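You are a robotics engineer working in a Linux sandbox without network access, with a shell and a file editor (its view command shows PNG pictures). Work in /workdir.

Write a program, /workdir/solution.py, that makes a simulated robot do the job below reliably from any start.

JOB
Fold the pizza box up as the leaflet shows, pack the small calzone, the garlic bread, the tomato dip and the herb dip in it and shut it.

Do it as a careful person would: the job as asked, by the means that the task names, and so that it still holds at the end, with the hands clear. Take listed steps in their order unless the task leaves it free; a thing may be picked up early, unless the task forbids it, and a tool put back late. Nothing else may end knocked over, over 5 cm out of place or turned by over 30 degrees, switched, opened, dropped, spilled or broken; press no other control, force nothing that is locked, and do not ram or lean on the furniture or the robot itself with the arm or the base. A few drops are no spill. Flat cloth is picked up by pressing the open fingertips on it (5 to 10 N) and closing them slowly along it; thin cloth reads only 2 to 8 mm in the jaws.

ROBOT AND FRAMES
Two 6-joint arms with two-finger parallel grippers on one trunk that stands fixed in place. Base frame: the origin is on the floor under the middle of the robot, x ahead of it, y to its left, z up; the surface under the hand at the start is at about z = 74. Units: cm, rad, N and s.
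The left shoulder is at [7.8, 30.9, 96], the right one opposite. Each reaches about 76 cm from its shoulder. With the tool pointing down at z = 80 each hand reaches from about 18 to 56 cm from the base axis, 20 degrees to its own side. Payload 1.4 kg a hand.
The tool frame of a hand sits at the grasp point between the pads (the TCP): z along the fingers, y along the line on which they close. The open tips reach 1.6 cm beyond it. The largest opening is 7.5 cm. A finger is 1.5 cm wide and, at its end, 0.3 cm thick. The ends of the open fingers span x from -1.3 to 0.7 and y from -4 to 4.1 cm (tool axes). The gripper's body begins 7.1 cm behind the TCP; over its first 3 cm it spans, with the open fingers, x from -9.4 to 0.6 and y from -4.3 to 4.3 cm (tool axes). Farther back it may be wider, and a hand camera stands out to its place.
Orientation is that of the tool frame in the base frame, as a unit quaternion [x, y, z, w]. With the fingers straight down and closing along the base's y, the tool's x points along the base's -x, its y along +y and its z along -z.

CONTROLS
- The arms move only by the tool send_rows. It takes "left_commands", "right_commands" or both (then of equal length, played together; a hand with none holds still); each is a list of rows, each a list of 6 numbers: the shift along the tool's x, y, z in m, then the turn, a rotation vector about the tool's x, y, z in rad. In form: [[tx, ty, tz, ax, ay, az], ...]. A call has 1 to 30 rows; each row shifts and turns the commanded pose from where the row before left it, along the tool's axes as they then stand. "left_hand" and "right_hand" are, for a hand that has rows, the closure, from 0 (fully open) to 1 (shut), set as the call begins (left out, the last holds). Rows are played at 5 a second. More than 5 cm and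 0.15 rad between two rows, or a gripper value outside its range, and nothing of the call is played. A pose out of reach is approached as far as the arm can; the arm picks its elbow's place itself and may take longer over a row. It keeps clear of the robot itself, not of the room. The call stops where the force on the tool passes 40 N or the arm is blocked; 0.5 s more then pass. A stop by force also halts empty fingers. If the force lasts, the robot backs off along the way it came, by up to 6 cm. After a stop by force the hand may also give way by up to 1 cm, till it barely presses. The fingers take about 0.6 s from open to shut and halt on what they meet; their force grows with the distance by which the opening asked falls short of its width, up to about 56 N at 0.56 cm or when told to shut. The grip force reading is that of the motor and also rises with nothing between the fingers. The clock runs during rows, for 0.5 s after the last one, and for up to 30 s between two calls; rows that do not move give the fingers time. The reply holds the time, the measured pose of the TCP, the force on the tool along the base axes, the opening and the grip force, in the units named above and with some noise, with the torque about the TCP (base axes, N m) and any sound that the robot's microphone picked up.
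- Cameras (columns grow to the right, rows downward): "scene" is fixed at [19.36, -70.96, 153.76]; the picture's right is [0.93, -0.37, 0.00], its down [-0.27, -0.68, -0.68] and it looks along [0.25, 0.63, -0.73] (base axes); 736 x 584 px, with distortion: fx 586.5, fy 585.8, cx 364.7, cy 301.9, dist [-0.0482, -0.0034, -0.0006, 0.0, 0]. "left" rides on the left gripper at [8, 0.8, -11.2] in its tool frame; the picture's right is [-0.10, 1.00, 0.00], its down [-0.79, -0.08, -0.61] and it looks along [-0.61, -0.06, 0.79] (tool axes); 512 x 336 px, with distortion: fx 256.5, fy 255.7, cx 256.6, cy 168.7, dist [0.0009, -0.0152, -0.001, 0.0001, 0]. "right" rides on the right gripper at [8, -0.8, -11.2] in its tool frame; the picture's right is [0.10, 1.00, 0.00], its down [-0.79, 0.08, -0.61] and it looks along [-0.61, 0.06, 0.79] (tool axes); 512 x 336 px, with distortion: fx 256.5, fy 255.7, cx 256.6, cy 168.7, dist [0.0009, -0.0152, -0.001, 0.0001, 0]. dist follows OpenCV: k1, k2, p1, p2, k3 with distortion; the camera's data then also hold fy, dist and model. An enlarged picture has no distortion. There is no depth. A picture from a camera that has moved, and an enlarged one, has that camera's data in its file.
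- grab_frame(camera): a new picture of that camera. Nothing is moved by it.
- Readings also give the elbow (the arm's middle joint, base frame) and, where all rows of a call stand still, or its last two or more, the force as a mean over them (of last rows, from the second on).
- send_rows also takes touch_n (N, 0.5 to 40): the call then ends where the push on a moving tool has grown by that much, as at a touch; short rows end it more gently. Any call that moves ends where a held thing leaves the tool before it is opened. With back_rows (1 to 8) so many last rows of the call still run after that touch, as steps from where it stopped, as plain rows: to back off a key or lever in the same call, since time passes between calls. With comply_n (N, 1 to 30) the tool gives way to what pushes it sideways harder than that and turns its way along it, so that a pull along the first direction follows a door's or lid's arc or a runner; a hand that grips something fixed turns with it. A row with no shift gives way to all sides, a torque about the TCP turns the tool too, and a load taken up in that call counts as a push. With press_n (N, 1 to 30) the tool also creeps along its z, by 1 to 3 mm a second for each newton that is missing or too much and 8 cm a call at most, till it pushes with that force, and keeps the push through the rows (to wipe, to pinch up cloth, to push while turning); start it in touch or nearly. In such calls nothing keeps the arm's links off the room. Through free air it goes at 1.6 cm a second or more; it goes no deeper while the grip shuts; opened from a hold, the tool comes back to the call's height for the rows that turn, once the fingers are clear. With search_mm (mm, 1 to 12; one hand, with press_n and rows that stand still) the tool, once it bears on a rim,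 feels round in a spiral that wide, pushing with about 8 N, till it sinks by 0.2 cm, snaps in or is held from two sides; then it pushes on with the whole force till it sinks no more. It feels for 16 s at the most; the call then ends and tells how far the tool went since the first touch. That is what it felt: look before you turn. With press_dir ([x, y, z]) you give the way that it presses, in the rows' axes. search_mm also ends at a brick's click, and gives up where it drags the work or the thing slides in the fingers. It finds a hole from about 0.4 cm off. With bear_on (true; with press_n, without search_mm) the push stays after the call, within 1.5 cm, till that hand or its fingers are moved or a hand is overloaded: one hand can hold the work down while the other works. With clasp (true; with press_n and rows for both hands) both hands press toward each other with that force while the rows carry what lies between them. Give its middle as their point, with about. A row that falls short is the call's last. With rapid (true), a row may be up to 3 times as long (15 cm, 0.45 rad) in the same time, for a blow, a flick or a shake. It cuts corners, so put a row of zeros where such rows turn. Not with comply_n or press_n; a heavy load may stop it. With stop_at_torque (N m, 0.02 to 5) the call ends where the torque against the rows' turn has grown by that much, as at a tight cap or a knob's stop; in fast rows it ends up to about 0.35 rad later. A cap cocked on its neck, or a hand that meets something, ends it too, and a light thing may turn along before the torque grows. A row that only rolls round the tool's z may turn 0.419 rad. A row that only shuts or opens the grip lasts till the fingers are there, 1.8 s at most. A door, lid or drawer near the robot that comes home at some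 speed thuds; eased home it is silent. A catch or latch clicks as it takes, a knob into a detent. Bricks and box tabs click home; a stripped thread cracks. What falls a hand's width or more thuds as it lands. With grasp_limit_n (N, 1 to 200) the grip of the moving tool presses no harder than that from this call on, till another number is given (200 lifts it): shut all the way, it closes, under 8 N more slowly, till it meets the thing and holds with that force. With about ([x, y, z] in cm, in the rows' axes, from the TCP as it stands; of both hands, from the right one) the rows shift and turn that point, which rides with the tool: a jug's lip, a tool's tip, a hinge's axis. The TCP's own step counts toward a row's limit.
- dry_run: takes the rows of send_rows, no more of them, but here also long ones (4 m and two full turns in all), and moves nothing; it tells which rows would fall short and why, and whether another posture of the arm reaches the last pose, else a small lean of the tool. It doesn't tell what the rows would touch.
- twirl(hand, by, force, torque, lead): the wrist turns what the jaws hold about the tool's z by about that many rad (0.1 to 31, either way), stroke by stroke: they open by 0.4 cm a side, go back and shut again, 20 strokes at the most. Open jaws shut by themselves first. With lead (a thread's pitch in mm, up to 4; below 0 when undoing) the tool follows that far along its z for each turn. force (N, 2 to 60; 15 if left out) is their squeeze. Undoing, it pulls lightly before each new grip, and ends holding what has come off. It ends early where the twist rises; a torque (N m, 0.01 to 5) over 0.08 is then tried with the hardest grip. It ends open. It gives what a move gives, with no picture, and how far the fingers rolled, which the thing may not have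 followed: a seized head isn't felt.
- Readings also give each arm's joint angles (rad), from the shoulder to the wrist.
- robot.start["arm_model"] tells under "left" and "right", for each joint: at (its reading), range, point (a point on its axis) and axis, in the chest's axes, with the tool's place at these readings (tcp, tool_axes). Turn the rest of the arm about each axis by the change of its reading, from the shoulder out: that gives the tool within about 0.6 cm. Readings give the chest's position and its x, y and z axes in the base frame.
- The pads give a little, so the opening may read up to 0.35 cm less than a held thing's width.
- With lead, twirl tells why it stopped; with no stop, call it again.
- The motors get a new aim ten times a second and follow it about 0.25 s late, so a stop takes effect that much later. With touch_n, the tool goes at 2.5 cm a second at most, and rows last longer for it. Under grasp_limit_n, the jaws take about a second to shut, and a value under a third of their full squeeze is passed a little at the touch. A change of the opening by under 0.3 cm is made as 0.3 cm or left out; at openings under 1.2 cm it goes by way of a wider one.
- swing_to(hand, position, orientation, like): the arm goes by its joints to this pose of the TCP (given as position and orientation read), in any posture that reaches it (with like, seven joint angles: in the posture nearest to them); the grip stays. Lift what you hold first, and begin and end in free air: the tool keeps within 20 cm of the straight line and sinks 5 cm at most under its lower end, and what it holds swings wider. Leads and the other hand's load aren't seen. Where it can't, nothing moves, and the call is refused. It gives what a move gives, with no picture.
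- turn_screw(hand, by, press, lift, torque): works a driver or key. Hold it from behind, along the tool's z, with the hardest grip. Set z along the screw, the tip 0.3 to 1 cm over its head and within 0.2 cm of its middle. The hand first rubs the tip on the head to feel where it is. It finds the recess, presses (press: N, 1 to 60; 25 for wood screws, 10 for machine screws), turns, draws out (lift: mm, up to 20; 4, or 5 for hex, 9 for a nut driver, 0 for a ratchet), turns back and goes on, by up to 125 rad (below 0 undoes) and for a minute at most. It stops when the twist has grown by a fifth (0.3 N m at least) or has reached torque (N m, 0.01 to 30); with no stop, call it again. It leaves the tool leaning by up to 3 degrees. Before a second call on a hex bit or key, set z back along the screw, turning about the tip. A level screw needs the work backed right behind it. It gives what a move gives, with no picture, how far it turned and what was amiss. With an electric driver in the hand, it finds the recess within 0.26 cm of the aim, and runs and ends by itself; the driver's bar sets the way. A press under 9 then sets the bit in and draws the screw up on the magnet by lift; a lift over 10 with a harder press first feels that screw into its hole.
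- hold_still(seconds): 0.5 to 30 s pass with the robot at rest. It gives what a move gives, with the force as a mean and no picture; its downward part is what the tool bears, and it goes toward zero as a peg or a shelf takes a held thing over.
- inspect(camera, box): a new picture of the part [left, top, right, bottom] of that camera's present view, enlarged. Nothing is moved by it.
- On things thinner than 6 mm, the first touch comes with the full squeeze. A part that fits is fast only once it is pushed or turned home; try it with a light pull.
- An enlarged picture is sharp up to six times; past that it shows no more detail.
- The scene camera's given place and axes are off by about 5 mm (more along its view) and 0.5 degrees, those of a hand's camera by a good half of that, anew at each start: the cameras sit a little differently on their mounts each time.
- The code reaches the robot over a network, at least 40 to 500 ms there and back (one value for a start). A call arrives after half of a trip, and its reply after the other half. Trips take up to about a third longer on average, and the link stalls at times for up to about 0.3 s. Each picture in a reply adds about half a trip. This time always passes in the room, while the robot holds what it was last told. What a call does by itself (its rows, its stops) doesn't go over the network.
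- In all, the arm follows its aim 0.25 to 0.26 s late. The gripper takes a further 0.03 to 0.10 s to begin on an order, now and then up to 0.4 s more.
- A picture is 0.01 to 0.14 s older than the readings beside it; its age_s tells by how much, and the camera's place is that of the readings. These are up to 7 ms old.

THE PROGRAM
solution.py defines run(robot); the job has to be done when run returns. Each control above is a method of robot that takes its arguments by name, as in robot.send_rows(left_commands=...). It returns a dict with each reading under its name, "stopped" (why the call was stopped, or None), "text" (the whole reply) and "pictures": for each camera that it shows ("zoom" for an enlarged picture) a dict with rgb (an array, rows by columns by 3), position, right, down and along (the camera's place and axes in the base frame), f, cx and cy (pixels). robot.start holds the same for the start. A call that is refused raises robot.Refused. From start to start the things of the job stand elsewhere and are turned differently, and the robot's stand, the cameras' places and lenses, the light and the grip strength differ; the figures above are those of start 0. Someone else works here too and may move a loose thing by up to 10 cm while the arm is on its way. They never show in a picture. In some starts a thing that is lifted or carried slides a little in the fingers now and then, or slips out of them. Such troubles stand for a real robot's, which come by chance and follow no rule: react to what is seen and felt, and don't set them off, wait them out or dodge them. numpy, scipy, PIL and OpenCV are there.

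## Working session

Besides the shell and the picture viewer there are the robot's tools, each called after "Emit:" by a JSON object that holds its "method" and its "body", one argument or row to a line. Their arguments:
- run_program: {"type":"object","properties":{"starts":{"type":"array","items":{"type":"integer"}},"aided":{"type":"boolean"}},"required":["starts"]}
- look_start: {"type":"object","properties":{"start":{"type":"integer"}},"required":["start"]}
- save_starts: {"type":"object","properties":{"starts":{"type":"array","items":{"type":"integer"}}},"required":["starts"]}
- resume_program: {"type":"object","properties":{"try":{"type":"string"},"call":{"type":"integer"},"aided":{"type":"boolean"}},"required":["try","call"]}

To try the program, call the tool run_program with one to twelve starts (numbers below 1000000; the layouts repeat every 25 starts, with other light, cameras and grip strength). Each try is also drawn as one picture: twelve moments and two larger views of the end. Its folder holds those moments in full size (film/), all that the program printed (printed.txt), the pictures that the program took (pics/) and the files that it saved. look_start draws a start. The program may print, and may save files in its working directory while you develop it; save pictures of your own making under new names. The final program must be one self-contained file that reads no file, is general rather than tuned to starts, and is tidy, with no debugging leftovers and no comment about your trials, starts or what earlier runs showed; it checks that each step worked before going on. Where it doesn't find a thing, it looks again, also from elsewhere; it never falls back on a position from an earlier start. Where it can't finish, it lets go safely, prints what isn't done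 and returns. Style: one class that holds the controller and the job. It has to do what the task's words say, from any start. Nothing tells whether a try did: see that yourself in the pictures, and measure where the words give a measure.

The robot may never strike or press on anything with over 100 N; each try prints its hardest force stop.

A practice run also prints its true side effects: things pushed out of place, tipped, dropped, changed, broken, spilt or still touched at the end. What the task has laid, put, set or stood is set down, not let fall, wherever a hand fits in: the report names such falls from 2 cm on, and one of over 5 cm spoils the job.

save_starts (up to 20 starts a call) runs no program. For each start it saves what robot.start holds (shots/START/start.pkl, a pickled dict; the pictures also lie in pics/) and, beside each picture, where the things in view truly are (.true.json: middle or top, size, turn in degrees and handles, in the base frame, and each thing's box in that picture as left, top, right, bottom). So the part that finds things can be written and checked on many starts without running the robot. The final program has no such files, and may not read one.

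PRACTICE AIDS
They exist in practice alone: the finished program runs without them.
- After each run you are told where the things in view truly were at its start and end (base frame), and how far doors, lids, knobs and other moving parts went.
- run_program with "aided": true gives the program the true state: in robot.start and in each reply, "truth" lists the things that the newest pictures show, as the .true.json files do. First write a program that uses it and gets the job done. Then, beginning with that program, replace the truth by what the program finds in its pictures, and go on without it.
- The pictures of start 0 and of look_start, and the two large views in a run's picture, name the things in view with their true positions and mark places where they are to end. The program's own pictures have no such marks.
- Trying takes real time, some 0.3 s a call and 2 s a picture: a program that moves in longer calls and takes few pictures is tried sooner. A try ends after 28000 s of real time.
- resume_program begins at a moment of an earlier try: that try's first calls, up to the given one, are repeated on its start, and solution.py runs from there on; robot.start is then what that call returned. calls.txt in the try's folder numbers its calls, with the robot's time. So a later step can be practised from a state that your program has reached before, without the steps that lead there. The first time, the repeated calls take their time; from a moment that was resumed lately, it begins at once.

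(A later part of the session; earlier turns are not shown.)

```bash
cd /workdir && sed -n 560,802p src/f_steps.py; cat src/z_run.py; cat dev/dev.py
```

```text
            reached = np.linalg.norm((route - self.pose(hand))[:, :3, 3], axis=1).argmin()
            self.holder, self.held_at = hand, route[reached::-1]
            raise
        self.settle(hand, .2)
        self.note('set', hand)
        self.release(hand, way.setting.width)
        self.follow(hand, above)
        self.set_place(name, target)

    def make_room(self):
        """Sets dips that stand where the box will be worked on aside."""
        for name in sorted((name for name in ITEMS if 'dip' in name), key=lambda name: -abs(self.places[name][1, 3])):
            for _ in range(3):
                x, y, _ = here = self.places[name][:3, 3]
                if x > 62 or abs(y) > 45:
                    break
                hand = self.side_of(name)
                spots = GRID[cv2.erode(np.uint8(self.bare_table), np.ones((19, 19))) > 0]
                spots = spots[(spots[:, 1] * np.sign(y) > 50) & (spots[:, 0] > self.table_edge + 5)
                              & (np.linalg.norm((spots - self.arms[hand].point[0])[:, :2], axis=1) < 52)]
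                for solid in self.solids([name])[1:]:
                    spots = spots[block_distance(solid, spots) > 7]
                if not len(spots):
                    break
                self.move_item(name, hand, shift(spots[np.linalg.norm(spots - here, axis=1).argmin()]))
                self.locate(name, hand)
        for hand in HANDS:
            self.rest(hand)

    def hemmed_in(self, name, hand, by):
        """Whether an item is much easier to take once another one has gone."""
        costs = [min((way.cost for way in self.rate(hand, self.grasp_options(ITEMS[name]),
                                                    self.solids(gone), self.places[name])), default=99)
                 for gone in ([name], [name, by])]
        return costs[0] > costs[1] + 3

    def draw_board(self, hand, distance=3.5):
        """Draws the board a little nearer by the fingertips, for food that lies at the end of the reach."""
        board = self.places['board']
        toward = unit((self.arms[hand].point[0] - board[:3, 3]) * (1, 1, 0))
        ways = [apply(turn(UP, angle - yaw_of(board)), toward)[:2] for angle in (0, -12, 12)]
        points = [way / np.max(abs(way) / (BOARD.size[:2] / 2 - 1.3)) for way in ways]
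        self.rest(OTHER[hand])
        self.press(self.best(hand, self.press_options(points, BOARD.size[2], 0), ['board'], frame=board), 10)
        start, self.board_drawn = self.tip(hand), True
        for _ in range(2):
            missing = distance - (self.tip(hand) - start) @ toward
            self.follow(hand, shift(missing * toward) @ self.goal(hand), pace=.4)
            self.note('drawn', hand)
        self.release(hand, 0)
        self.lift_off(hand)
        for name, place in self.places.items():
            if name == 'board' or place[2, 3] > TABLE + BOARD.size[2] / 2:
                self.set_place(name, shift(distance * toward) @ place)

    def pack(self, name):
        hand, item = self.side_of(name), ITEMS[name]
        on_board = self.places[name][2, 3] > TABLE + BOARD.size[2] / 2
        if on_board and not self.board_drawn and apart(self.places[name], shift(self.arms[hand].point[0])) > 64.5:
            self.draw_board(hand)
        if name == 'calzone' and self.hemmed_in(name, hand, 'garlic bread'):
            self.pack('garlic bread')
        for left in range(4, -1, -1):
            facing = self.box @ turn(UP, 180 * (self.front_hand == 'left'))
            target = facing @ shift(*item.place, CARD) @ turn(UP, 90)
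            miss = np.linalg.inv(target) @ self.places[name]
            askew = 4 * abs(miss[1, 0]) if len(item.yaws) > 1 else 0
            if max(np.linalg.norm(miss[:2, 3]), askew) < 1.5 + self.variety:
                return
            if left:
                self.move_item(name, hand, target)
                self.look(hand)
                self.locate(name, hand)
        raise RuntimeError('the %s does not get to its place' % name)

    # ------------------------------------------------------------ shutting

    def bring_for_shutting(self):
        self.bring((40, -12, 9), self.swing_way, self.brace_way, self.cradle_way, aloft=True)

    def astride(self, way, stance, force=None):
        """Aims that take the rear hand to one of its stances astride the lid's crease."""
        k = list(ASTRIDE).index(stance) - len(ASTRIDE)
        return self.course(way.hand, way.poses[k], way.forces[k] if force is None else force, STRADDLE, 1)

    def straddle(self, way):
        """The rear hand opens, keeps one finger on the lid and takes the other down the back wall."""
        for _ in range(3):
            for stance in ('wide', 'over'):
                self.send({way.hand: self.astride(way, stance)})
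                self.note(stance, way.hand)
            if (self.pose(way.hand) - self.goal(way.hand))[2, 3] < 1.6:
                break
        else:
            raise RuntimeError('a finger catches on the lid')
        for stance in ('eased', 'holding'):
            self.send({way.hand: self.astride(way, stance)})
        self.note('holding', way.hand)

    def swing_lid_over(self):
        """The rear hand swings the lid over while the front hand keeps the box from sliding."""
        front, rear = self.front_hand, self.rear_hand
        self.hold_front(2.6)
        if not feasible(self.swing_way, self.brace_way, self.cradle_way):
            self.bring_for_shutting()
        self.push(front, -12 * UP)
        self.look(rear, *LID[:3])
        way, brace, backward = self.swing_way(), self.brace_way(), self.box[:3, 1]
        self.P('brace', brace.cost, brace.q[3])
        self.travel(rear, way.poses[0], 0)
        self.push(front, 2.5 * backward - 12 * UP)
        self.follow(rear, way.poses[1:-len(ASTRIDE)], way.forces[1:-len(ASTRIDE)], pace=1.2)
        self.wait(5)
        self.note('swung', rear)
        self.note('swung', front, pic=True)
        if apart(self.pose(rear), self.goal(rear)) > 2.5 or (self.goal(front) - self.pose(front))[:3, 3] @ backward > 1.3:
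            raise RuntimeError('the back wall does not come up')
        self.release(front, 1.5)
        self.holder = None
        self.follow(front, brace.poses[:-2], 2.5 * backward, brace.width)
        self.straddle(way)
        self.note('over', front, pic=True)
        self.follow(front, brace.poses[-2:], 0)
        return way

    def tuck_flap(self, swing):
        """The front hand bends the flap in and leads it behind the front wall; the rear hand bears the push."""
        front, rear = self.front_hand, self.rear_hand
        way, backward = self.cradle_way(), self.box[:3, 1]
        higher = shift((self.box @ self.hinge('flap') - way.creases[0])[:3, 3])
        self.travel(front, higher @ way.poses[0], way.widths[0])
        self.follow(front, [higher @ way.poses[1], way.poses[1]], pace=.8)
        self.settle(front, .3)
        self.send({rear: self.astride(swing, 'eased', -1.5 * backward)})
        self.note('cradle', front)
        for pose, width, crease, (lid, _, newtons) in zip(way.poses[2:], way.widths, way.creases, CRADLE):
            force = crease[:3, :3] @ (0, newtons, 1.3)
            self.send({front: self.course(front, pose, force, width, .6),
                       rear: self.astride(swing, 'eased', -(force @ backward) * backward)})
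            self.note('cradle', front, pic=lid > 80)
        self.send({front: self.course(front, way.poses[-1], 2 * backward - 2 * UP), rear: self.astride(swing, 'home')})
        self.note('home', rear)
        self.release(front, 6)
        self.back_off(front, 5)
        self.folds.update(back=88, lid=84, flap=88)

    def is_shut(self):
        return self.lid_angle() > 177

    def flap_is_in(self):
        return self.lid_angle() > 180.5 or self.lid_angle() > 167 and self.folds['flap'] > 82

    def lower_lid(self):
        """Ends with the flap behind the front wall and the rear hand holding the lid down."""
        front, rear = self.front_hand, self.rear_hand
        if self.lid_angle() < 137:
            way = self.swing_lid_over()
        else:
            way = self.swing_way()
            self.rest(front)
            self.travel(rear, way.poses[0], way.width)
            self.send({rear: self.astride(way, 'over', 0)})
        for _ in range(3):
            self.send({rear: self.astride(way, 'holding')})
            self.folds.update(back=89, lid=62, flap=60)
            self.look(front, 'lid', 'flap')
            if not self.flap_is_in():
                self.tuck_flap(way)
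                self.look(front, 'lid', 'flap')
            if self.flap_is_in():
                return
        raise RuntimeError('the flap does not go in')

    def shut(self):
        front, rear = self.front_hand, self.rear_hand
        for name in ITEMS:
            self.things.pop(name, None)
        self.rest(rear)
        self.look(front)
        if not self.is_shut():
            self.lower_lid()
        self.press(self.best(front, self.press_options([(0, -7)], 5.2, 0, most=21), PANELS), 18)
        self.push(rear, 0)
        self.back_off(rear, 6)
        self.wait(5)
        if self.tip(front)[2] > TABLE + 5.4:
            raise RuntimeError('the lid does not go all the way down')
        self.lift_off(front)
        self.rest(rear)
        self.folds.update(back=88, lid=93, flap=86)
        self.look(front, 'lid')
        self.rest(front)
        if not self.is_shut():
            raise RuntimeError('the lid does not stay shut')

    # ------------------------------------------------------------ the whole job

    def stand_clear(self):
        """Puts down and lets go of what the hands hold, and takes them out of the way."""
        for hand in sorted(HANDS, key=lambda hand: hand == self.holder):
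            moves = [functools.partial(self.release, hand, min(OPEN, self.reading[hand + '_grip_width'] + 2.5)),
                     functools.partial(self.back_off, hand, 6), functools.partial(self.rest, hand)]
            if hand == self.holder:
                moves.insert(0, functools.partial(self.follow, hand, self.held_at, 0))
            for move in moves:
                with contextlib.suppress(RuntimeError, self.robot.Refused):
                    move()
        self.holder = None

    def steps(self):
        """What is to be done, how, and which creases that may leave at any angle."""
        return [('find the box', self.calibrate, None),
                ('find the food', self.find_things, None),
                ('make room', self.make_room, None),
                ('crease the sides', self.start_sides, ('front', *SIDES)),
                ('raise the sides and fold the front ears in', self.raise_sides, ('front', *SIDES, *FRONT[3:])),
                ('fold the back ears in', self.fold_back_ears, ('front', *BACK_EARS)),
                ('roll the front wall', self.roll_front, FRONT[:3]),
                ('square the back ears', self.set_back_ears, BACK_EARS),
                ('raise the lid and fold its wings in', self.fold_wings, LID),
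                ('fold the flap in', self.fold_flap, LID[:3]),
                *[('pack the ' + name, functools.partial(self.pack, name), ()) for name in ITEMS],
                ('shut the box', self.shut, LID[:3])]

    def attempt(self, what, step, creases):
        """Tries a step up to three times, each time from what the cameras then show."""
        for again in range(3):
            self.variety = 1.5 * again
            try:
                if again and creases is not None:
                    self.look(HANDS[again % 2], *creases)
                step()
                return True
            except (RuntimeError, self.robot.Refused) as trouble:
                print('Could not %s: %s.' % (what, trouble))
                self.stand_clear()
        return False

    def run(self):
        steps = self.steps()
        while steps and self.attempt(*steps[0]):
            steps.pop(0)
        print('Not done: %s.' % ', '.join(step[0] for step in steps) if steps else 'The box is packed and shut.')


def run(robot):
    Job(robot).run()

import pickle, base64, time, traceback, zlib
np.set_printoptions(precision=2, suppress=True, linewidth=200)
TRUE_NAME = {'front wall': 'front', 'wall top': 'top', 'inner wall': 'inner', 'back wall': 'back', 'lid flap': 'flap',
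             'left lid wing': 'left wing', 'right lid wing': 'right wing', 'small calzone': 'calzone'}
def short(n): return ''.join(w[0] for w in n.split()) if ' ' in n else n[:2]
SENT, VIEWS = [], {}
class Dev(Job):
    def __init__(s, robot):
        s.f = open('log.txt', 'w'); s.pics = []; s.truth = {}; s.marks = {}; s.calls = 0; s.shown = {}; s.done = []; s.gauge = None; s.tt = -1
        if STATE and robot.start['time_s'] > 1:
            states = [pickle.loads(zlib.decompress(base64.b64decode(x))) for x in STATE]
            s.__dict__.update(min(states, key=lambda d: abs(d['reading']['time_s'] - robot.start['time_s']) / 100 + sum(abs(np.subtract(d['reading'][h + '_position'], robot.start[h + '_position'])).sum() for h in HANDS))); s.robot = robot; s.shown = {}
        else:
            Job.__init__(s, robot); s.keys = set(robot.start); s.absorb(robot.start)
        s.t0 = time.time()
    def P(s, *a): print(*[' '.join(str(o).split()).replace('[ ', '[') for o in a], file=s.f, flush=True)
    def absorb(s, r):
        for t in r.get('truth', []):
            n = t['name'].replace('pizza box ', ''); s.truth[TRUE_NAME.get(n, n)] = dict(t, t=s.calls)
        if 'truth' in r: s.tt = s.calls
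    def call(s, control, **a):
        r = Job.call(s, control, **a); s.calls += 1; s.absorb(r)
        if r.get('pictures'): s.pics.append((s.calls, r['pictures'], {k: v for k, v in s.reading.items() if k not in ('pictures', 'truth', 'text')}, dict(s.truth)))
        if control != 'dry_run':
            for k in r:
                if k not in s.keys and not any(w in k for w in ('allow a turn', 'mean force', 'taken', 'times', 'so far', 'stopped in')): s.P('!!', s.calls, k, r[k])
            if r.get('stopped'): s.P('!!', s.calls, r['stopped'][:70])
        elif 'fall short' in r['text']: s.P('!! DRY', r['text'][:300])
        return r
    def mark(s, name):
        s.done.append(name)
        s.marks[name] = pickle.dumps({k: v for k, v in s.__dict__.items() if k not in ('f', 'pics', 'marks', 'robot')})
        s.P('== %s: call %d, %.0f s, real %.0f' % (name, s.calls, s.reading['time_s'], time.time() - s.t0))
    def note(s, tag, hand=None, pic=False):
        out = [tag]
        if pic and s.truth: s.call('grab_frame', camera=hand); out.append(s.calls)
        if hand:
            B = np.linalg.inv(s.box); p = apply(B @ s.pose(hand), TIP * UP); g = apply(B @ s.goal(hand), TIP * UP)
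            out += [hand[0], p.round(1), 'e', (p - g).round(1), 'F', (B[:3, :3] @ s.reading[hand + '_wrist_force']).astype(int), 'w%.2f' % s.reading[hand + '_grip_width']]
        for n, t in s.truth.items():
            if 'now' in t and abs(s.shown.get(n, 0) - t['now']) > 3: out.append('%s=%.0f' % (short(n), t['now'])); s.shown[n] = t['now']
        s.P(' ', *out)
    def tracked(s, fit, names):
        out = ['look', s.calls, '%.2f' % fit.match, fit.state[:3].round(1)]
        VIEWS[s.calls]['look'] = (s.state(), names, fit.state)
        if s.gauge is not None:
            T = s.gauge @ s.true_box(); e = fit.state[:3] - (*T[:2, 3], yaw_of(T)); e[2] = (e[2] + 180) % 360 - 180
            if abs(e / (.35, .35, 1.2)).max() > 1: out += ['ERR', e.round(1)]
        for n, a in zip(CREASES, fit.state[3:]):
            t = s.truth.get(n); t = t['now'] if t and t['t'] > s.calls - 4 else None
            if n in names or (t is not None and abs(t - a) > 6): out.append('%s=%.0f%s' % (short(n), a, '' if t is None else '(%.0f)' % t))
            if t is not None: s.shown[n] = t
        if names or len(out) > 4 or fit.match < .6: s.P(*out)
    def send(s, aims, **k):
        Job.send(s, aims, **k)
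        for h in aims: a = s.arms[h]; SENT.append((s.calls, h, [f.name for f in traceback.extract_stack()[-4:-1]], np.array(aims[h]), a.goal, a.lead, a.trim, a.force, s.joints(h), s.reading[h + '_wrist_force'], s.reading[h + '_grip_width']))
    def travel(s, hand, *a, **k):
        Job.travel(s, hand, *a, **k); e = 1000 * (s.joints(hand) - s.arms[hand].goal)
        if abs(e).max() > 70: s.P('travel miss', hand, e.round())
    def failed(s):
        tb = traceback.format_exc().split('\n'); s.P('FAIL', s.calls, *[l.split(' in ')[-1] + ':' + l.split('line ')[1].split(',')[0] for l in tb if 'File' in l][1:], tb[-2])
        if s.truth: s.call('grab_frame', camera='scene'); s.note('end')
    def stand_clear(s):
        s.failed(); Job.stand_clear(s)
    def true_box(s):
        t = s.truth; c = np.array(t['pizza box']['centre']); now = t['pizza box']['t']
        L = {'left side': (-9.65, 0), 'right side': (9.65, 0), 'front': (0, -10.18), 'back': (0, 10.17)}
        z = sum(complex(*(np.array(t[n]['pivot']) - c)[:2]) * complex(*v).conjugate() for n, v in L.items() if n in t and t[n]['t'] == now)
        return on_table(c[0], c[1], np.degrees(np.angle(z + 100 * np.exp(1j * np.radians(t['pizza box']['yaw'])))))
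    def calibrate(s):
        Job.calibrate(s)
        if s.truth: s.gauge = s.box @ np.linalg.inv(s.true_box())
    def view(s, *a, **k):
        v = Job.view(s, *a, **k); VIEWS[s.calls] = {k: x for k, x in vars(v).items() if k not in ('tones', 'open')}
        VIEWS[s.calls].update(open=np.packbits(v.open), cast=s.casts[v.camera] + np.float32(0)); v.call = s.calls
        return v
def run(robot):
    s = Dev(robot)
    try:
        for what, step, creases in s.steps():
            name = step.args[0].split()[0] if hasattr(step, 'args') else step.__name__
            if name not in s.done:
                if not s.attempt(what, step, creases): break
                s.mark(name)
            if name == LAST: break
    except Exception:
        s.failed(); s.P('CRASH')
    finally:
        for n, o in (('views', VIEWS), ('sent', SENT), ('marks', s.marks), ('pics', s.pics)): pickle.dump(o, open(n + '.pkl', 'wb'))
```

```bash
cd /workdir && sed -n 125,252p src/d_looking.py; cat dev/dry.py
```

```text
                view.doubt = doubt * np.repeat([1.3, .05], 3)
                fit = align([view], box_edges, state, np.full(len(state), .001), 60)
                if fit.match > .55:
                    weights = np.linalg.inv(np.linalg.cholesky(fit.variance[-6:, -6:] + PLAY))
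                    seen = np.linalg.inv(self.box) @ nudge(view.pose, fit.cameras[0])
                    measured[view.camera].append((view.q, view.given, seen, weights))
            if min(map(len, measured.values())) < 8:
                return False

            def misses(guess):
                rows = []
                for hand, own in zip(HANDS, np.split(guess[3:], 2)):
                    set_flaws(self.arms[hand], own)
                    q, given, seen, weights = map(np.array, zip(*measured[hand]))
                    miss = difference(self.camera_pose(hand, q, given), on_table(*guess[:3]) @ seen)
                    rows.extend(np.einsum('nij,nj->ni', weights, miss))
                return np.concatenate(rows + [guess[3:]])

            best = least_squares(misses, np.r_[state[:3], shares], loss='soft_l1', f_scale=2, ftol=1e-3).x
            left_over = misses(best)[:-len(shares)].reshape(-1, 6)
            self.box, shares = on_table(*best[:3]), best[3:]
            self.P('flaws', best[:3], np.linalg.norm(shares).round(1), np.linalg.norm(left_over, axis=1).round().astype(int))
        return np.mean(np.linalg.norm(left_over, axis=1) < 5) > .85

    def calibrate(self):
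        """Learns from pictures of the flat blank where the hands and the cameras really are."""
        for _ in range(2):
            views = self.survey()
            for hand in HANDS:
                ways = self.telling_poses(hand, 10)
                while ways:
                    ways.sort(key=lambda way: -abs(way.q - self.arms[hand].goal).max())
                    with contextlib.suppress(RuntimeError):
                        self.travel(hand, ways.pop().poses[0])
                        views.append(self.view(hand))
                self.rest(hand)
            if self.fit_flaws([view for view in views if view.camera in HANDS]):
                break
        else:
            raise RuntimeError('the pictures of the flat box do not agree')
        scene = self.view('scene', self.corners())
        scene.doubt = np.repeat([.9, .012], 3)
        fit = align([scene], box_edges, self.state(), np.full(len(self.state()), .001), 60)
        self.scene_flaw = nudge(scene.pose, fit.cameras[0]) @ np.linalg.inv(scene.given)
        self.P('scene', fit.match, fit.cameras[0] * (1, 1, 1, 57, 57, 57))
        self.rear_hand, self.front_hand = self.near, self.far = HANDS if self.box[1, 1] > 0 else HANDS[::-1]
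        self.bare_table, self.table_edge = find_table([view for view in views if view.camera in HANDS])

    def look(self, hand, *names):
        """Takes a free hand over the box, and measures where that stands and how it is folded."""
        wanted = np.r_[[True] * 3, np.isin(CREASES, names)]
        spread = np.r_[np.r_[.3, .3, 1, np.full(len(CREASES), 9)][wanted], np.repeat([.08, .004], 3)]

        def merit(way):
            edges = in_sight(way.view, box_edges(self.state(), way.view.pose[:3, 3]))
            slopes = np.c_[edges.slopes[:, wanted], edges.camera_slopes] * spread
            firmness = slopes.T * edges.weight * (.1 + .3 * edges.bare) @ slopes + np.eye(len(spread))
            left = np.diag(np.linalg.inv(firmness))[:-6]
            return -np.log(left).sum() - way.cost / 2 - abs(way.q - self.arms[hand].goal).max()

        views = []
        for searches, enough in ((1, .56), (15, .5), (80, .45)):
            with contextlib.suppress(RuntimeError):
                ways = self.vantages(hand, [self.corners(names or ['base']).mean(0)], (22 + len(views), 34 + len(views)), 25)
                self.travel(hand, max(ways, key=merit).poses[0], OPEN)
            views = views or [self.view(OTHER[hand]), self.view('scene', self.corners())]
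            views.append(self.view(hand))
            fit = track_box(views, self.state(), names, searches)
            self.tracked(fit, names)
            if fit.match > enough:
                self.box = on_table(*fit.state[:3])
                for name, angle in zip(CREASES, fit.state[3:]):
                    if name in names or self.folds[name]:
                        self.folds[name] = angle
                return
        raise RuntimeError('the box does not look as it should')

    def set_place(self, name, pose):
        size = {**ITEMS, 'board': BOARD}[name].size
        self.places[name], self.things[name] = pose, block(pose, size * (-.5, -.5, 0), size * (.5, .5, 1))

    def side_of(self, name):
        return HANDS[int(self.places[name][1, 3] < 0)]

    def search(self, names, turns=(-35,)):
        """Finds roughly where items lie, anywhere on the table."""
        views = self.overview(turns)
        for name in names:
            _, *place = find_item(views, ITEMS[name], table_grid((self.table_edge, -70), (80, 70), .3))
            self.set_place(name, on_table(*place))
        return views

    def locate(self, name, hand):
        """Finds an item exactly, from close above it."""
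        for turns in ((-45, 0), (-20, 30), ()):
            around = self.places[name][:3, 3]
            way = min(self.vantages(hand, [around], (24, 34), 30),
                      key=lambda way: way.cost / 2 + 8 * unit(around - way.view.pose[:3, 3])[2])
            self.travel(hand, way.poses[0], OPEN)
            place = self.spot(name, self.view(hand))
            if place is not None:
                return self.set_place(name, place)
            if turns:
                self.search([name], turns)
        raise RuntimeError('the %s is not found' % name)

    def spot(self, name, view):
        """Where a picture shows an item near its last place: in the box, on the board or on the table."""
        around = self.places[name][:2, 3]
        grid = table_grid(around - 16, around + 16, .16)
        _, *place = find_item([view], ITEMS[name], grid + .5 * UP)
        ring = apply(on_table(*place), oval(*ITEMS[name].size[:2] + 3))
        floor = float(merged(brownness(from_above(view, ring[None]))[0]) > .45)
        if abs(apply(np.linalg.inv(self.box), ring.mean(0))).max() < 10:
            floor = CARD
        score, *place = find_item([view], ITEMS[name], grid + floor * UP)
        self.P('spot', name, '%.2f' % score, vec(*place), floor)
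        return shift(0, 0, floor) @ on_table(*place) if score > .4 else None

    def find_things(self):
        views = self.search(ITEMS)
        for name in ITEMS:
            self.locate(name, self.side_of(name))
        between = (self.places['calzone'] + self.places['garlic bread'])[:2, 3] / 2
        views.append(self.view(self.side_of('garlic bread')))
        _, *place = find_item(views, BOARD, table_grid(between - 18, between + 18, .4))
        self.set_place('board', on_table(*place))
        self.things.pop('unseen things', None)
# kinematic dry run of all steps on layouts (no physics, truth instead of vision): dry.py 0 1 2
exec(open('/workdir/dev/lays.py').read())
import traceback
EDGE=[25,18,17,17,21,21,19,25,30,22,25,25,30,25,21,29,29,27,19,31,25,25,23,30,24]
EDGE[22]=30.5;EDGE[23]=25;EDGE[24]=24
LEAF=[(63.5,-8,2),(63.5,-17,13),(60.4,2,1),(61.5,-5,-4),(65,-1.5,-5),(61,4.6,3),(61,-15,8),(69,-17,13),(65.6,6.6,-10),(71.4,-6,-8),(66.7,10.5,-11),(70,2,0),(71.5,-5,5),(68.6,6,-4),(60.4,13,9),(75.7,17,9),(76.5,4.6,1),(67,-10,-8),(64.7,-15.6,1),(70.5,-15,2),(62.3,-9.7,4),(68.8,10.5,-12),(72,-9,-7),(64.3,-5,-13),(61.3,6,-1)]
poses=json.load(open('/workdir/dev/poses.json'))
class Dry(Job):
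    def P(s,*a):
        if a[0]=='place': s.out.append('%.0f,%.0f,%.0f:%s'%(*a[1],a[2][5:]))
        if a[0] in('brace',) or a[0][:4]=='hold': s.out.append(' '.join(str(np.round(x,1)) if not isinstance(x,str) else x for x in a))
        if a[0]=='carry': s.out.append('%s[%s]z%.0f'%(a[1][:2],a[2],a[3].max()))
    def note(s,*a,**k): pass
    def call(s,*a,**k): return {'stopped':None,'text':''}
    def send(s,aims,**k):
        for h in aims:
            q=np.zeros(7);q[JOINTS]=s.arms[h].goal;s.reading[h+'_joint angles']=q
            s.reading[h+'_grip_width']=max(4.8 if s.item else .9,s.arms[h].width)
    def look(s,hand,*names): s.rest(hand)
    def seat_tabs(s): s.clicks=2;Job.seat_tabs(s)
    def view(s,*a): pass
    def spot(s,name,v): return s.places[name]
    def locate(s,name,hand): s.vantages(hand,[s.places[name][:3,3]],(24,34),30)
    def move_item(s,*a):
        s.item=True;r=Job.move_item(s,*a);s.item=False;return r
    def calibrate(s):
        i=s.i;b=poses[str(i)];s.box=on_table(b[0],b[1],np.degrees(b[2]));s.table_edge=EDGE[i];s.item=False
        s.bare_table=GRID[...,1]>-62
        s.things['leaflet']=block(on_table(*LEAF[i])@LEAFLET_LEAN,(-.3,-21.5,-10),(18,21.5,30))
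        s.rear_hand,s.front_hand=s.near,s.far=HANDS if s.box[1,1]>0 else HANDS[::-1]
    def find_things(s):
        T=truth(s.i);T['calzone']=T['small calzone'];T.setdefault('tomato dip',dict(centre=[60,-35],yaw=0))
        for n in ITEMS: s.set_place(n,shift(0,0,'dip' not in n)@on_table(*T[n]['centre'][:2],T[n]['yaw']))
        s.set_place('board',on_table(*(s.places['calzone']+s.places['garlic bread'])[:2,3]/2,T['calzone']['yaw']))
def make(i):
    s=Dry(SimpleNamespace(start=pickle.load(open(f"/workdir/shots/{i}/start.pkl","rb"))));s.i=i;s.out=[];return s
for i in map(int,sys.argv[1:]):
    s=Dry(SimpleNamespace(start=pickle.load(open(f'/workdir/shots/{i}/start.pkl','rb'))));s.i=i;s.out=[];t=time.time()
    try:
        for w,st,_ in s.steps(): st()
    except Exception:
        tb=traceback.format_exc().split('\n');s.out.append('FAIL '+' '.join([l.split(' in ')[-1] for l in tb if 'File' in l][1:])+' '+tb[-2][-60:])
    print(i,*s.out,'%.0fs'%(time.time()-t),flush=True)
```

```bash
cd /workdir && cat tmp/rail.py; cat tmp/far.py; ls runs | tail -20; for s in 87 102; do sed -n '/== fold_back_ears/,$p' runs/072*_$s/log.txt | head -24 | cut -c1-150; done
```

```text
import sys; sys.argv=sys.argv[:1]
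exec(open('/workdir/dev/dry.py').read())
s=make(5);s.calibrate();s.find_things();s.things={};s.folds.update(dict.fromkeys(FRONT+SIDES,90));arm=s.arms['right'];print(arm.low,arm.high)
hinge=s.hinge('front')
for yaw in (-15,0,12,24):
  for y in (-12,-6,0):
    o=[]
    for x in (35,37.5,40,43,46):
        s.box=on_table(x,y,yaw)
        opts=[option([hinge@finger_pose(vec(along,.85,1.2),0,lean,roll,-1)],1,n=(along,lean,roll)) for along in (-7.5,-6,-4.5,4.5,6,7.5) for lean in(-27,27) for roll in (0,180)]
        opts=[w for w in opts if w.poses[0][2,0]>0 and abs(apply(w.poses[0],(-8.3,0,-8.2))[0])<8.5]
        w=s.rate('right',opts,s.solids(FRONT+('base',)),s.box)
        q=solve(arm,s.box@np.array([w.poses[0] for w in opts]))[0];play=np.minimum(q-arm.low,arm.high-q)
        k=play.min(1).argmax()
        o.append('%s J%d %.2f %s'%(opts[k].n,play[k].argmin()+1,play[k].min(),'%.1f'%w[0].cost if w else '-'))
    print(yaw,y,' | '.join(o))
import sys; sys.argv=sys.argv[:1]
exec(open('/workdir/dev/dry.py').read())
for i in range(25):
    s=make(i);s.calibrate();s.find_things();h=s.side_of('calzone');sh=s.arms[h].point[0]
    s.box=None
    b=s.places['board']
    P0=dict(s.places);tw=unit((sh-b[:3,3])*(1,1,0));o=[]
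    for d in (0,4,8,12):
        for n in('calzone','garlic bread','board'): s.set_place(n,shift(d*tw)@P0[n])
        c=[]
        for gone in (['calzone'],['calzone','garlic bread']):
            w=s.rate(h,s.grasp_options(ITEMS['calzone']),s.solids(gone),s.places['calzone'])
            c.append(w[0].cost if w else 99)
        if w:
            p=np.linalg.inv(s.places['calzone'])@w[0].poses[1];tip=apply(p,TIP*UP)
            o.append('%4.1f/%4.1f a%4.1f t%3.0f l%3.0f'%(*c,tip[0],np.degrees(np.arcsin(abs(p[2,1]))),np.degrees(np.arcsin(p[2,0]))))
        else: o.append('none')
        if c[0]<.3: break
    c=P0['calzone'];r=np.linalg.inv(b)@c
    if apart(c,shift(sh))>45: print('%2d b(%.0f,%.0f,%.0f) c(%.1f,%.1f) d=%.1f rel%3.0f'%(i,*b[:2,3],yaw_of(b)%180,*r[:2,3],apart(c,shift(sh)),(yaw_of(c)-np.degrees(np.arctan2(tw[1],tw[0]))+180)%360-180),' | '.join(o),flush=True)
071_start77
071_start89
072_start102
072_start56
072_start57
072_start69
072_start74
072_start79
072_start83
072_start84
072_start87
072_start90
072_start91
072_start96
073_start102
073_start50
073_start57
073_start60
073_start74
073_start76sed: can't read runs/072*_87/log.txt: No such file or directory
sed: can't read runs/072*_102/log.txt: No such file or directory
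```

```bash
cd /workdir && for s in 87 102 56; do echo; sed -n '/== fold_back_ears/,$p' runs/072_start$s/log.txt | head -22 | cut -c1-130; done
```

```text
== fold_back_ears: call 538, 703 s, real 1295
hold 0.8
 upright 568 r [-1.5 -9.2 3.3] e [-0. 0. -0.1] F [0 -1 2] w5.00 fr=69 to=4
place [39. -12.5 8. ] cost 1.1+0.0 16
look 607 0.66 [38.7 -11. 8.1] fr=51(52)
hold 1.3
 stroke 637 r [-1.4 -9.7 4.7] e [0.1 -0.1 2.7] F [0 -2 21] w0.79 ls=86 lfe=91 fr=90 to=44 in=110
look 648 0.68 [38.7 -11.2 8.2] fr=52(53) to=79(33) in=0(61)
 stroke 667 r [0.1 -9.9 4.7] e [0.1 -0.1 3.5] F [-2 0 23] w0.68 lfe=90 fr=90 in=124
look 678 0.65 [38.6 -11.2 8.1] fr=48(53) to=77(33) in=26(71)
 stroke 697 r [0.2 -10. 4.7] e [0.2 -0.2 3.6] F [-2 0 24] w0.68 lfe=90 fr=90 to=37 in=125
look 708 0.83 [38.7 -11.4 8.1] fr=54(53) to=27(33) in=79(74)
 stroke 727 r [0.2 -9.9 4.7] e [0.2 -0.1 3.6] F [-3 0 23] w0.68 lfe=90 fr=90 in=127
look 738 0.73 [38.7 -11.4 8.1] fr=53(53) to=34(32) in=75(76)
 stroke 757 r [0.2 -9.9 4.7] e [0.2 -0.1 3.6] F [-2 0 23] w0.68 lfe=90 fr=90 in=126
look 768 0.68 [38.8 -11.5 8.1] fr=54(53) to=28(33) in=79(76)
 stroke 787 r [0.2 -9.8 4.7] e [0.2 0. 3.5] F [-2 0 24] w0.68 lfe=90 fr=90 in=128
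look 798 0.68 [38.7 -11.3 8.1] fr=52(53) to=33(32) in=76(77)
 stroke 817 r [0.1 -10. 4.7] e [0.1 -0.2 3.5] F [-3 0 24] w0.68 lfe=90 fr=90 in=126
look 828 0.71 [38.8 -11.4 8.2] fr=53(53) to=26(33) in=83(77)
FAIL 828 roll_front:2079 RuntimeError: the tabs do not go into their slots
 end

== fold_back_ears: call 569, 685 s, real 1231
hold 0.6
 upright 597 r [-1.5 -9.1 3.3] e [-0. 0.1 -0.1] F [1 -1 1] w5.00 lfe=85 ls=82 fr=69 to=4 rfe=86
place [37.5 -7.5 12. ] cost 0.5+0.0 16
look 619 0.71 [37.3 -7.3 12.2] lfe=78(87)
look 632 0.78 [37.4 -6.3 12.4] fr=53(51)
hold 1.3
 stroke 662 r [1.7 -9. 5.1] e [0.2 0.6 3.2] F [0 0 18] w0.00 lfe=96 ls=85 fr=91 to=59 in=31 rfe=96
look 673 0.71 [37.3 -6.2 12.5] fr=51(52) to=54(31) in=0(24)
 stroke 688 r [1.5 -9.9 1.6] e [0. -0.2 0.5] F [0 0 3] w0.84 lfe=90 ls=88 fr=90 to=70 in=110 rfe=90 rs=88
 held 8.0 N 701 r [1.4 -9.8 2.1] e [-0.1 0.1 -0.1] F [0 -1 -4] w0.91 to=66 in=114
 seat 710 r [1.5 -10. 1.5] e [0. -0. -0.7] F [0 0 14] w0.94
 held 32.8 N 723 r [1.5 -10. 2.4] e [-0.1 0. 0.2] F [0 0 -4] w0.84
 seat 732 r [1.5 -10. 2. ] e [0. -0. -0.2] F [0 0 17] w0.84
 held 7.1 N 741 r [1.4 -9.9 2.4] e [-0.1 0.1 0.2] F [0 -1 0] w0.88 to=62 in=118
 seat 750 r [1.6 -9.9 0.7] e [0.1 0.1 -1.5] F [0 0 13] w0.94
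 held 5.5 N 761 r [1.6 -9.9 2.2] e [-0. 0. -0.] F [0 0 -4] w0.91
 seat 770 r [1.7 -9.9 0.7] e [0.1 -0. -1.5] F [0 0 10] w0.94
 held 8.1 N 783 r [1.7 -9.9 2.4] e [0. 0. 0.2] F [1 -1 -4] w0.91
 seat 792 r [1.7 -10. 1.7] e [0.1 -0. -0.5] F [0 0 13] w0.94
 held 5.8 N 805 r [1.7 -10. 2.1] e [-0.1 -0. -0.1] F [0 0 -4] w0.91
 seat 814 r [1.6 -10. 1.1] e [-0.1 -0. -1.1] F [0 0 12] w0.94

== fold_back_ears: call 563, 829 s, real 1507
hold 0.0
 upright 591 r [-1.5 -9.2 3.4] e [-0. 0.1 0. ] F [0 -1 1] w5.04 fr=69 to=4 lfe=85 ls=81 rfe=85
place [39. -5. 8.] cost 0.1+0.0 12
look 615 0.70 [38.7 -4.5 8.3] lfe=80(87)
look 628 0.75 [38.7 -3.7 8.6] fr=52(52)
hold 1.2
 stroke 658 r [1.4 -9. 4.8] e [-0.1 0.6 2.9] F [0 0 18] w0.00 fr=91 to=74 in=14 lfe=103 ls=86 rfe=103 rs=86
look 669 0.75 [38.7 -3.5 8.6] fr=52(53) to=48(41) in=-0(9) lfe=78(84)
 stroke 684 r [1.5 -9.6 2. ] e [-0. 0.2 0.8] F [1 -1 3] w1.68 fr=89 to=85 in=78 lfe=90 ls=89 rfe=90
 held 10.9 N 693 r [1.3 -9.7 2. ] e [-0.1 -0.1 -0.2] F [0 0 -2] w1.64 in=83
 held 11.7 N 704 r [1.3 -9.9 2. ] e [-0.1 -0.1 -0.2] F [0 0 0] w0.92 to=77 in=103
!! 710 heard click, click
 seat 711 r [1.3 -10. 1.6] e [-0.1 -0.2 -0.6] F [0 2 16] w0.88 to=81 in=100
look 722 0.78 [38.8 -3.9 8.6] fr=93(90) to=90(80) in=91(99)
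 top 747 r [-0.7 -9.6 4.4] e [-0.7 0. -0.9] F [-2 0 25] w7.48 to=87 in=92
look 756 0.77 [38.8 -3.6 8.6] fr=89(89)
== roll_front: call 756, 1078 s, real 1925
place [39. -3. 20.] cost 0.8+0.0 7
 swept 787 l [-6.8 6.9 1.9] e [0.2 -0.1 -0. ] F [0 2 1] w0.00 lbe=150
look 794 0.72 [39.3 -3. 19.7] lbe=88(90)
place [39. -3. 20.] cost 0.3+0.0 7
```

```bash
cd /workdir && for s in 102 50 60; do echo; tail -n +8 runs/073_start$s/log.txt | grep lean | head -8 | cut -c1-170; done; grep -h "picked" runs/07[12]*/log.txt | awk '{print $2, $NF}' | tr '\n' ';' | cut -c1-1500
```

```text
(0, 0, 0, 0) lean -40 fl1 z -0.00 -0.30(5N) -0.19(3N) 4.51/8.8 4.51/8.7 #163 up 4.51/8.5 mv 4.51/8.6 6s 4.51/8.5 4.51/8.2
(0, 0, -10, 0) lean -39 fl1 z -0.05 -0.30(4N) -0.24(0N) 4.65/5.4 4.65/5.7 #198 up 4.65/5.3 mv 4.65/5.5 6s 4.65/5.1 4.65/5.8
(0, 0, 10, 0) lean -39 fl1 z -0.03 -0.10(5N) -0.15(2N) 4.48/5.4 4.48/5.9 #235 up 4.48/5.9 mv 4.44/5.3 6s 4.44/5.1 4.44/5.1
(0, 0, 0, 0.5) lean -40 fl1 z 0.36 -0.27(6N) 0.30(1N) 4.62/5.7 4.62/5.7 #272 up 4.62/6.0 mv 4.62/5.6 6s 4.62/5.7 4.62/5.9
(0, 0, -10, 0.5) lean -39 fl1 z 0.14 -0.21(5N) 0.30(1N) 4.48/4.1 4.48/3.9 #317 up 2.87/0.1 mv 2.87/0.2 6s 2.90/0.5
(0, 0, 10, 0.5) lean -39 fl1 z 0.11 -0.16(7N) 0.37(-2N) 4.51/0.1 4.03/4.3 #354 up 4.03/4.6 mv 2.76/0.1 6s 2.76/0.0
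(0, 0, 0, 1) lean -40 fl1 z -0.01 -0.17(5N) 0.62(1N) 4.44/3.1 4.34/4.4 #397 up 2.94/0.0 mv 2.94/0.0 6s 2.94/0.1
(0, 0, -20, 0) lean -41 fl1 z 0.26 -0.09(5N) -0.04(1N) 4.58/2.8 4.58/3.3 #430 up 4.58/3.6 mv 4.58/2.9 6s 4.58/2.4 4.58/3.0

(0, 0, 0, 0) lean -4 fl1 z -0.04 -0.40(6N) -0.31(5N) 4.79/5.2 4.79/5.3 #171 up 4.78/4.6 mv 4.78/4.4 6s 4.78/4.7 4.78/4.6
(0, 0, -10, 0) lean 0 fl1 z 0.01 -0.28(4N) -0.19(4N) 4.66/6.1 4.66/5.7 #206 up 4.66/5.7 mv 4.66/5.6 6s 4.66/5.3 4.66/5.6
(0, 0, 10, 0) lean 0 fl1 z -0.05 -0.24(4N) -0.21(4N) 4.45/0.4 4.17/4.4 #241 up 4.17/4.9 mv 4.17/5.2 6s 4.17/5.0 4.17/5.3
(0, 0, 0, 0.5) lean 0 fl1 z -0.04 -0.28(5N) 0.20(-1N) 4.39/3.5 4.05/8.1 #282 up 4.05/8.5 mv 4.05/7.8 6s 4.05/8.3 4.05/8.7
(0, 0, -10, 0.5) lean 0 fl1 z -0.06 -0.28(5N) 0.20(0N) 4.40/3.5 3.76/8.5 #323 up 2.81/0.3 mv 2.81/0.0 6s 2.81/0.0
(0, 0, 10, 0.5) lean 0 fl1 z -0.14 -0.24(4N) 0.27(-2N) 4.61/0.1 3.74/7.8 #360 up 2.70/0.2 mv 2.70/0.2 6s 2.70/0.1
(0, 0, 0, 1) lean 0 fl1 z 0.11 -0.23(5N) 0.90(1N) 4.61/0.0 3.77/5.0 #401 up 2.69/0.0 mv 2.69/0.2 6s 2.69/0.0
(0, 0, -20, 0) lean 0 fl1 z -0.10 -0.83(2N) -0.94(1N) 4.40/3.2 4.08/8.5 #434 up 4.10/7.7 mv 4.10/7.9 6s 4.10/7.8 4.28/4.7

(0, 0, 0, 0) lean -40 fl1 z 0.12 -0.05(7N) 0.07(4N) 4.58/5.1 4.58/4.4 #161 up 4.58/4.5 mv 4.58/4.4 6s 4.58/4.2 4.56/4.8
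(0, 0, -10, 0) lean -39 fl1 z 0.75 -0.06(5N) 0.19(4N) 4.58/4.2 4.58/4.0 #194 up 4.58/4.1 mv 4.58/4.5 6s 4.58/3.2 4.58/4.3
(0, 0, 10, 0) lean -43 fl1 z 0.12 -0.06(5N) 0.15(2N) 4.54/3.0 4.24/6.7 #231 up 4.24/7.7 mv 4.24/7.7 6s 4.24/7.5 4.24/6.8
(0, 0, 0, 0.5) lean -40 fl1 z 0.21 -0.05(5N) 0.38(1N) 4.59/5.0 4.59/4.9 #270 up 4.59/5.1 mv 4.59/4.8 6s 4.59/4.1 4.59/5.0
(0, 0, -10, 0.5) lean -39 fl1 z 0.19 0.09(7N) 0.74(-2N) 4.46/2.4 4.39/3.1 #315 up 2.75/0.2 mv 2.75/0.1 6s 2.75/0.1
(0, 0, 10, 0.5) lean -43 fl1 z 0.06 -0.02(7N) 0.41(-0N) 4.54/4.3 4.54/4.7 #364 up 4.54/4.1 mv 4.54/3.8 6s 4.54/4.2 4.53/3.7
(0, 0, 0, 1) lean -40 fl1 z 0.13 -0.09(5N) 0.80(-1N) 4.51/3.4 4.12/6.3 #407 up 4.12/6.0 mv 4.12/6.0 6s 4.12/5.9 4.12/5.9
(0, 0, -20, 0) lean -41 fl1 z 0.19 -0.04(7N) 0.17(2N) 4.47/1.0 3.83/8.2 #444 up 2.79/0.0 mv 2.79/0.0 6s 2.79/0.1
9.2 w4.61;6.6 w4.52;6.7 w4.61;6.2 w3.71;7.0 w4.51;4.6 w4.61;5.5 w4.59;6.3 w4.59;5.5 w3.67;5.3 w4.59;7.6 w4.51;6.0 w4.53;4.8 w4.61;6.6 w4.64;5.3 w3.71;4.7 w4.60;6.5 w4.51;5.7 w4.61;3.7 w4.80;5.9 w3.77;5.8 w4.61;6.0 w4.61;7.1 w4.53;7.9 w4.50;5.1 w4.58;5.5 w3.70;6.7 w4.51;6.4 w4.62;5.1 w4.62;3.8 w3.91;4.9 w4.60;6.6 w4.62;5.9 w4.61;4.8 w4.60;4.2 w3.70;5.6 w4.58;8.1 w4.56;5.4 w4.62;5.5 w4.69;5.6 w3.71;7.3 w4.54;7.4 w4.53;6.7 w4.62;7.6 w4.63;3.4 w4.90;6.8 w3.70;4.6 w4.58;9.5 w4.58;6.8 w4.62;5.9 w3.71;5.2 w4.60;5.6 w4.62;8.3 w4.58;5.3 w4.61;8.8 w4.54;3.2 w4.93;5.3 w3.67;5.2 w4.61;8.8 w4.57;7.7 w4.58;7.3 w4.62;4.4 w4.88;5.9 w3.68;7.1 w4.62;6.1 w4.60;6.0 w4.62;3.8 w4.80;5.6 w4.56;6.2 w3.69;5.2 w4.59;8.2 w4.53;5.4 w4.58;3.8 w4.45;5.3 w3.83;6.2 w4.62;4.9 w4.59;5.0 w4.62;4.6 w4.59;3.4 w4.72;5.1 w3.70;5.3 w4.62;5.3 w4.59;5.1 w4.62;6.6 w4.62;5.5 w3.74;6.9 w4.56;7.8 w4.56;4.7 w4.60;3.4 w4.68;4.3 w4.56;5.8 w3.71;7.4 w4.52;6.3 w4.49;7.1 w4.62;5.3 w4.60;4.1 w4.50;9.0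 w4.42;3.2 w4.78;5.3 w3.67;5.1 w4.55;5.0 w4.55;5.5 w4.59;3.5 w4.77;5.0 w3.72;5.5 w4.59;5.8 w4.62;8.6 w4.59;8.1 w4.56;7.2 w3.71;0.1 w0.00;
```

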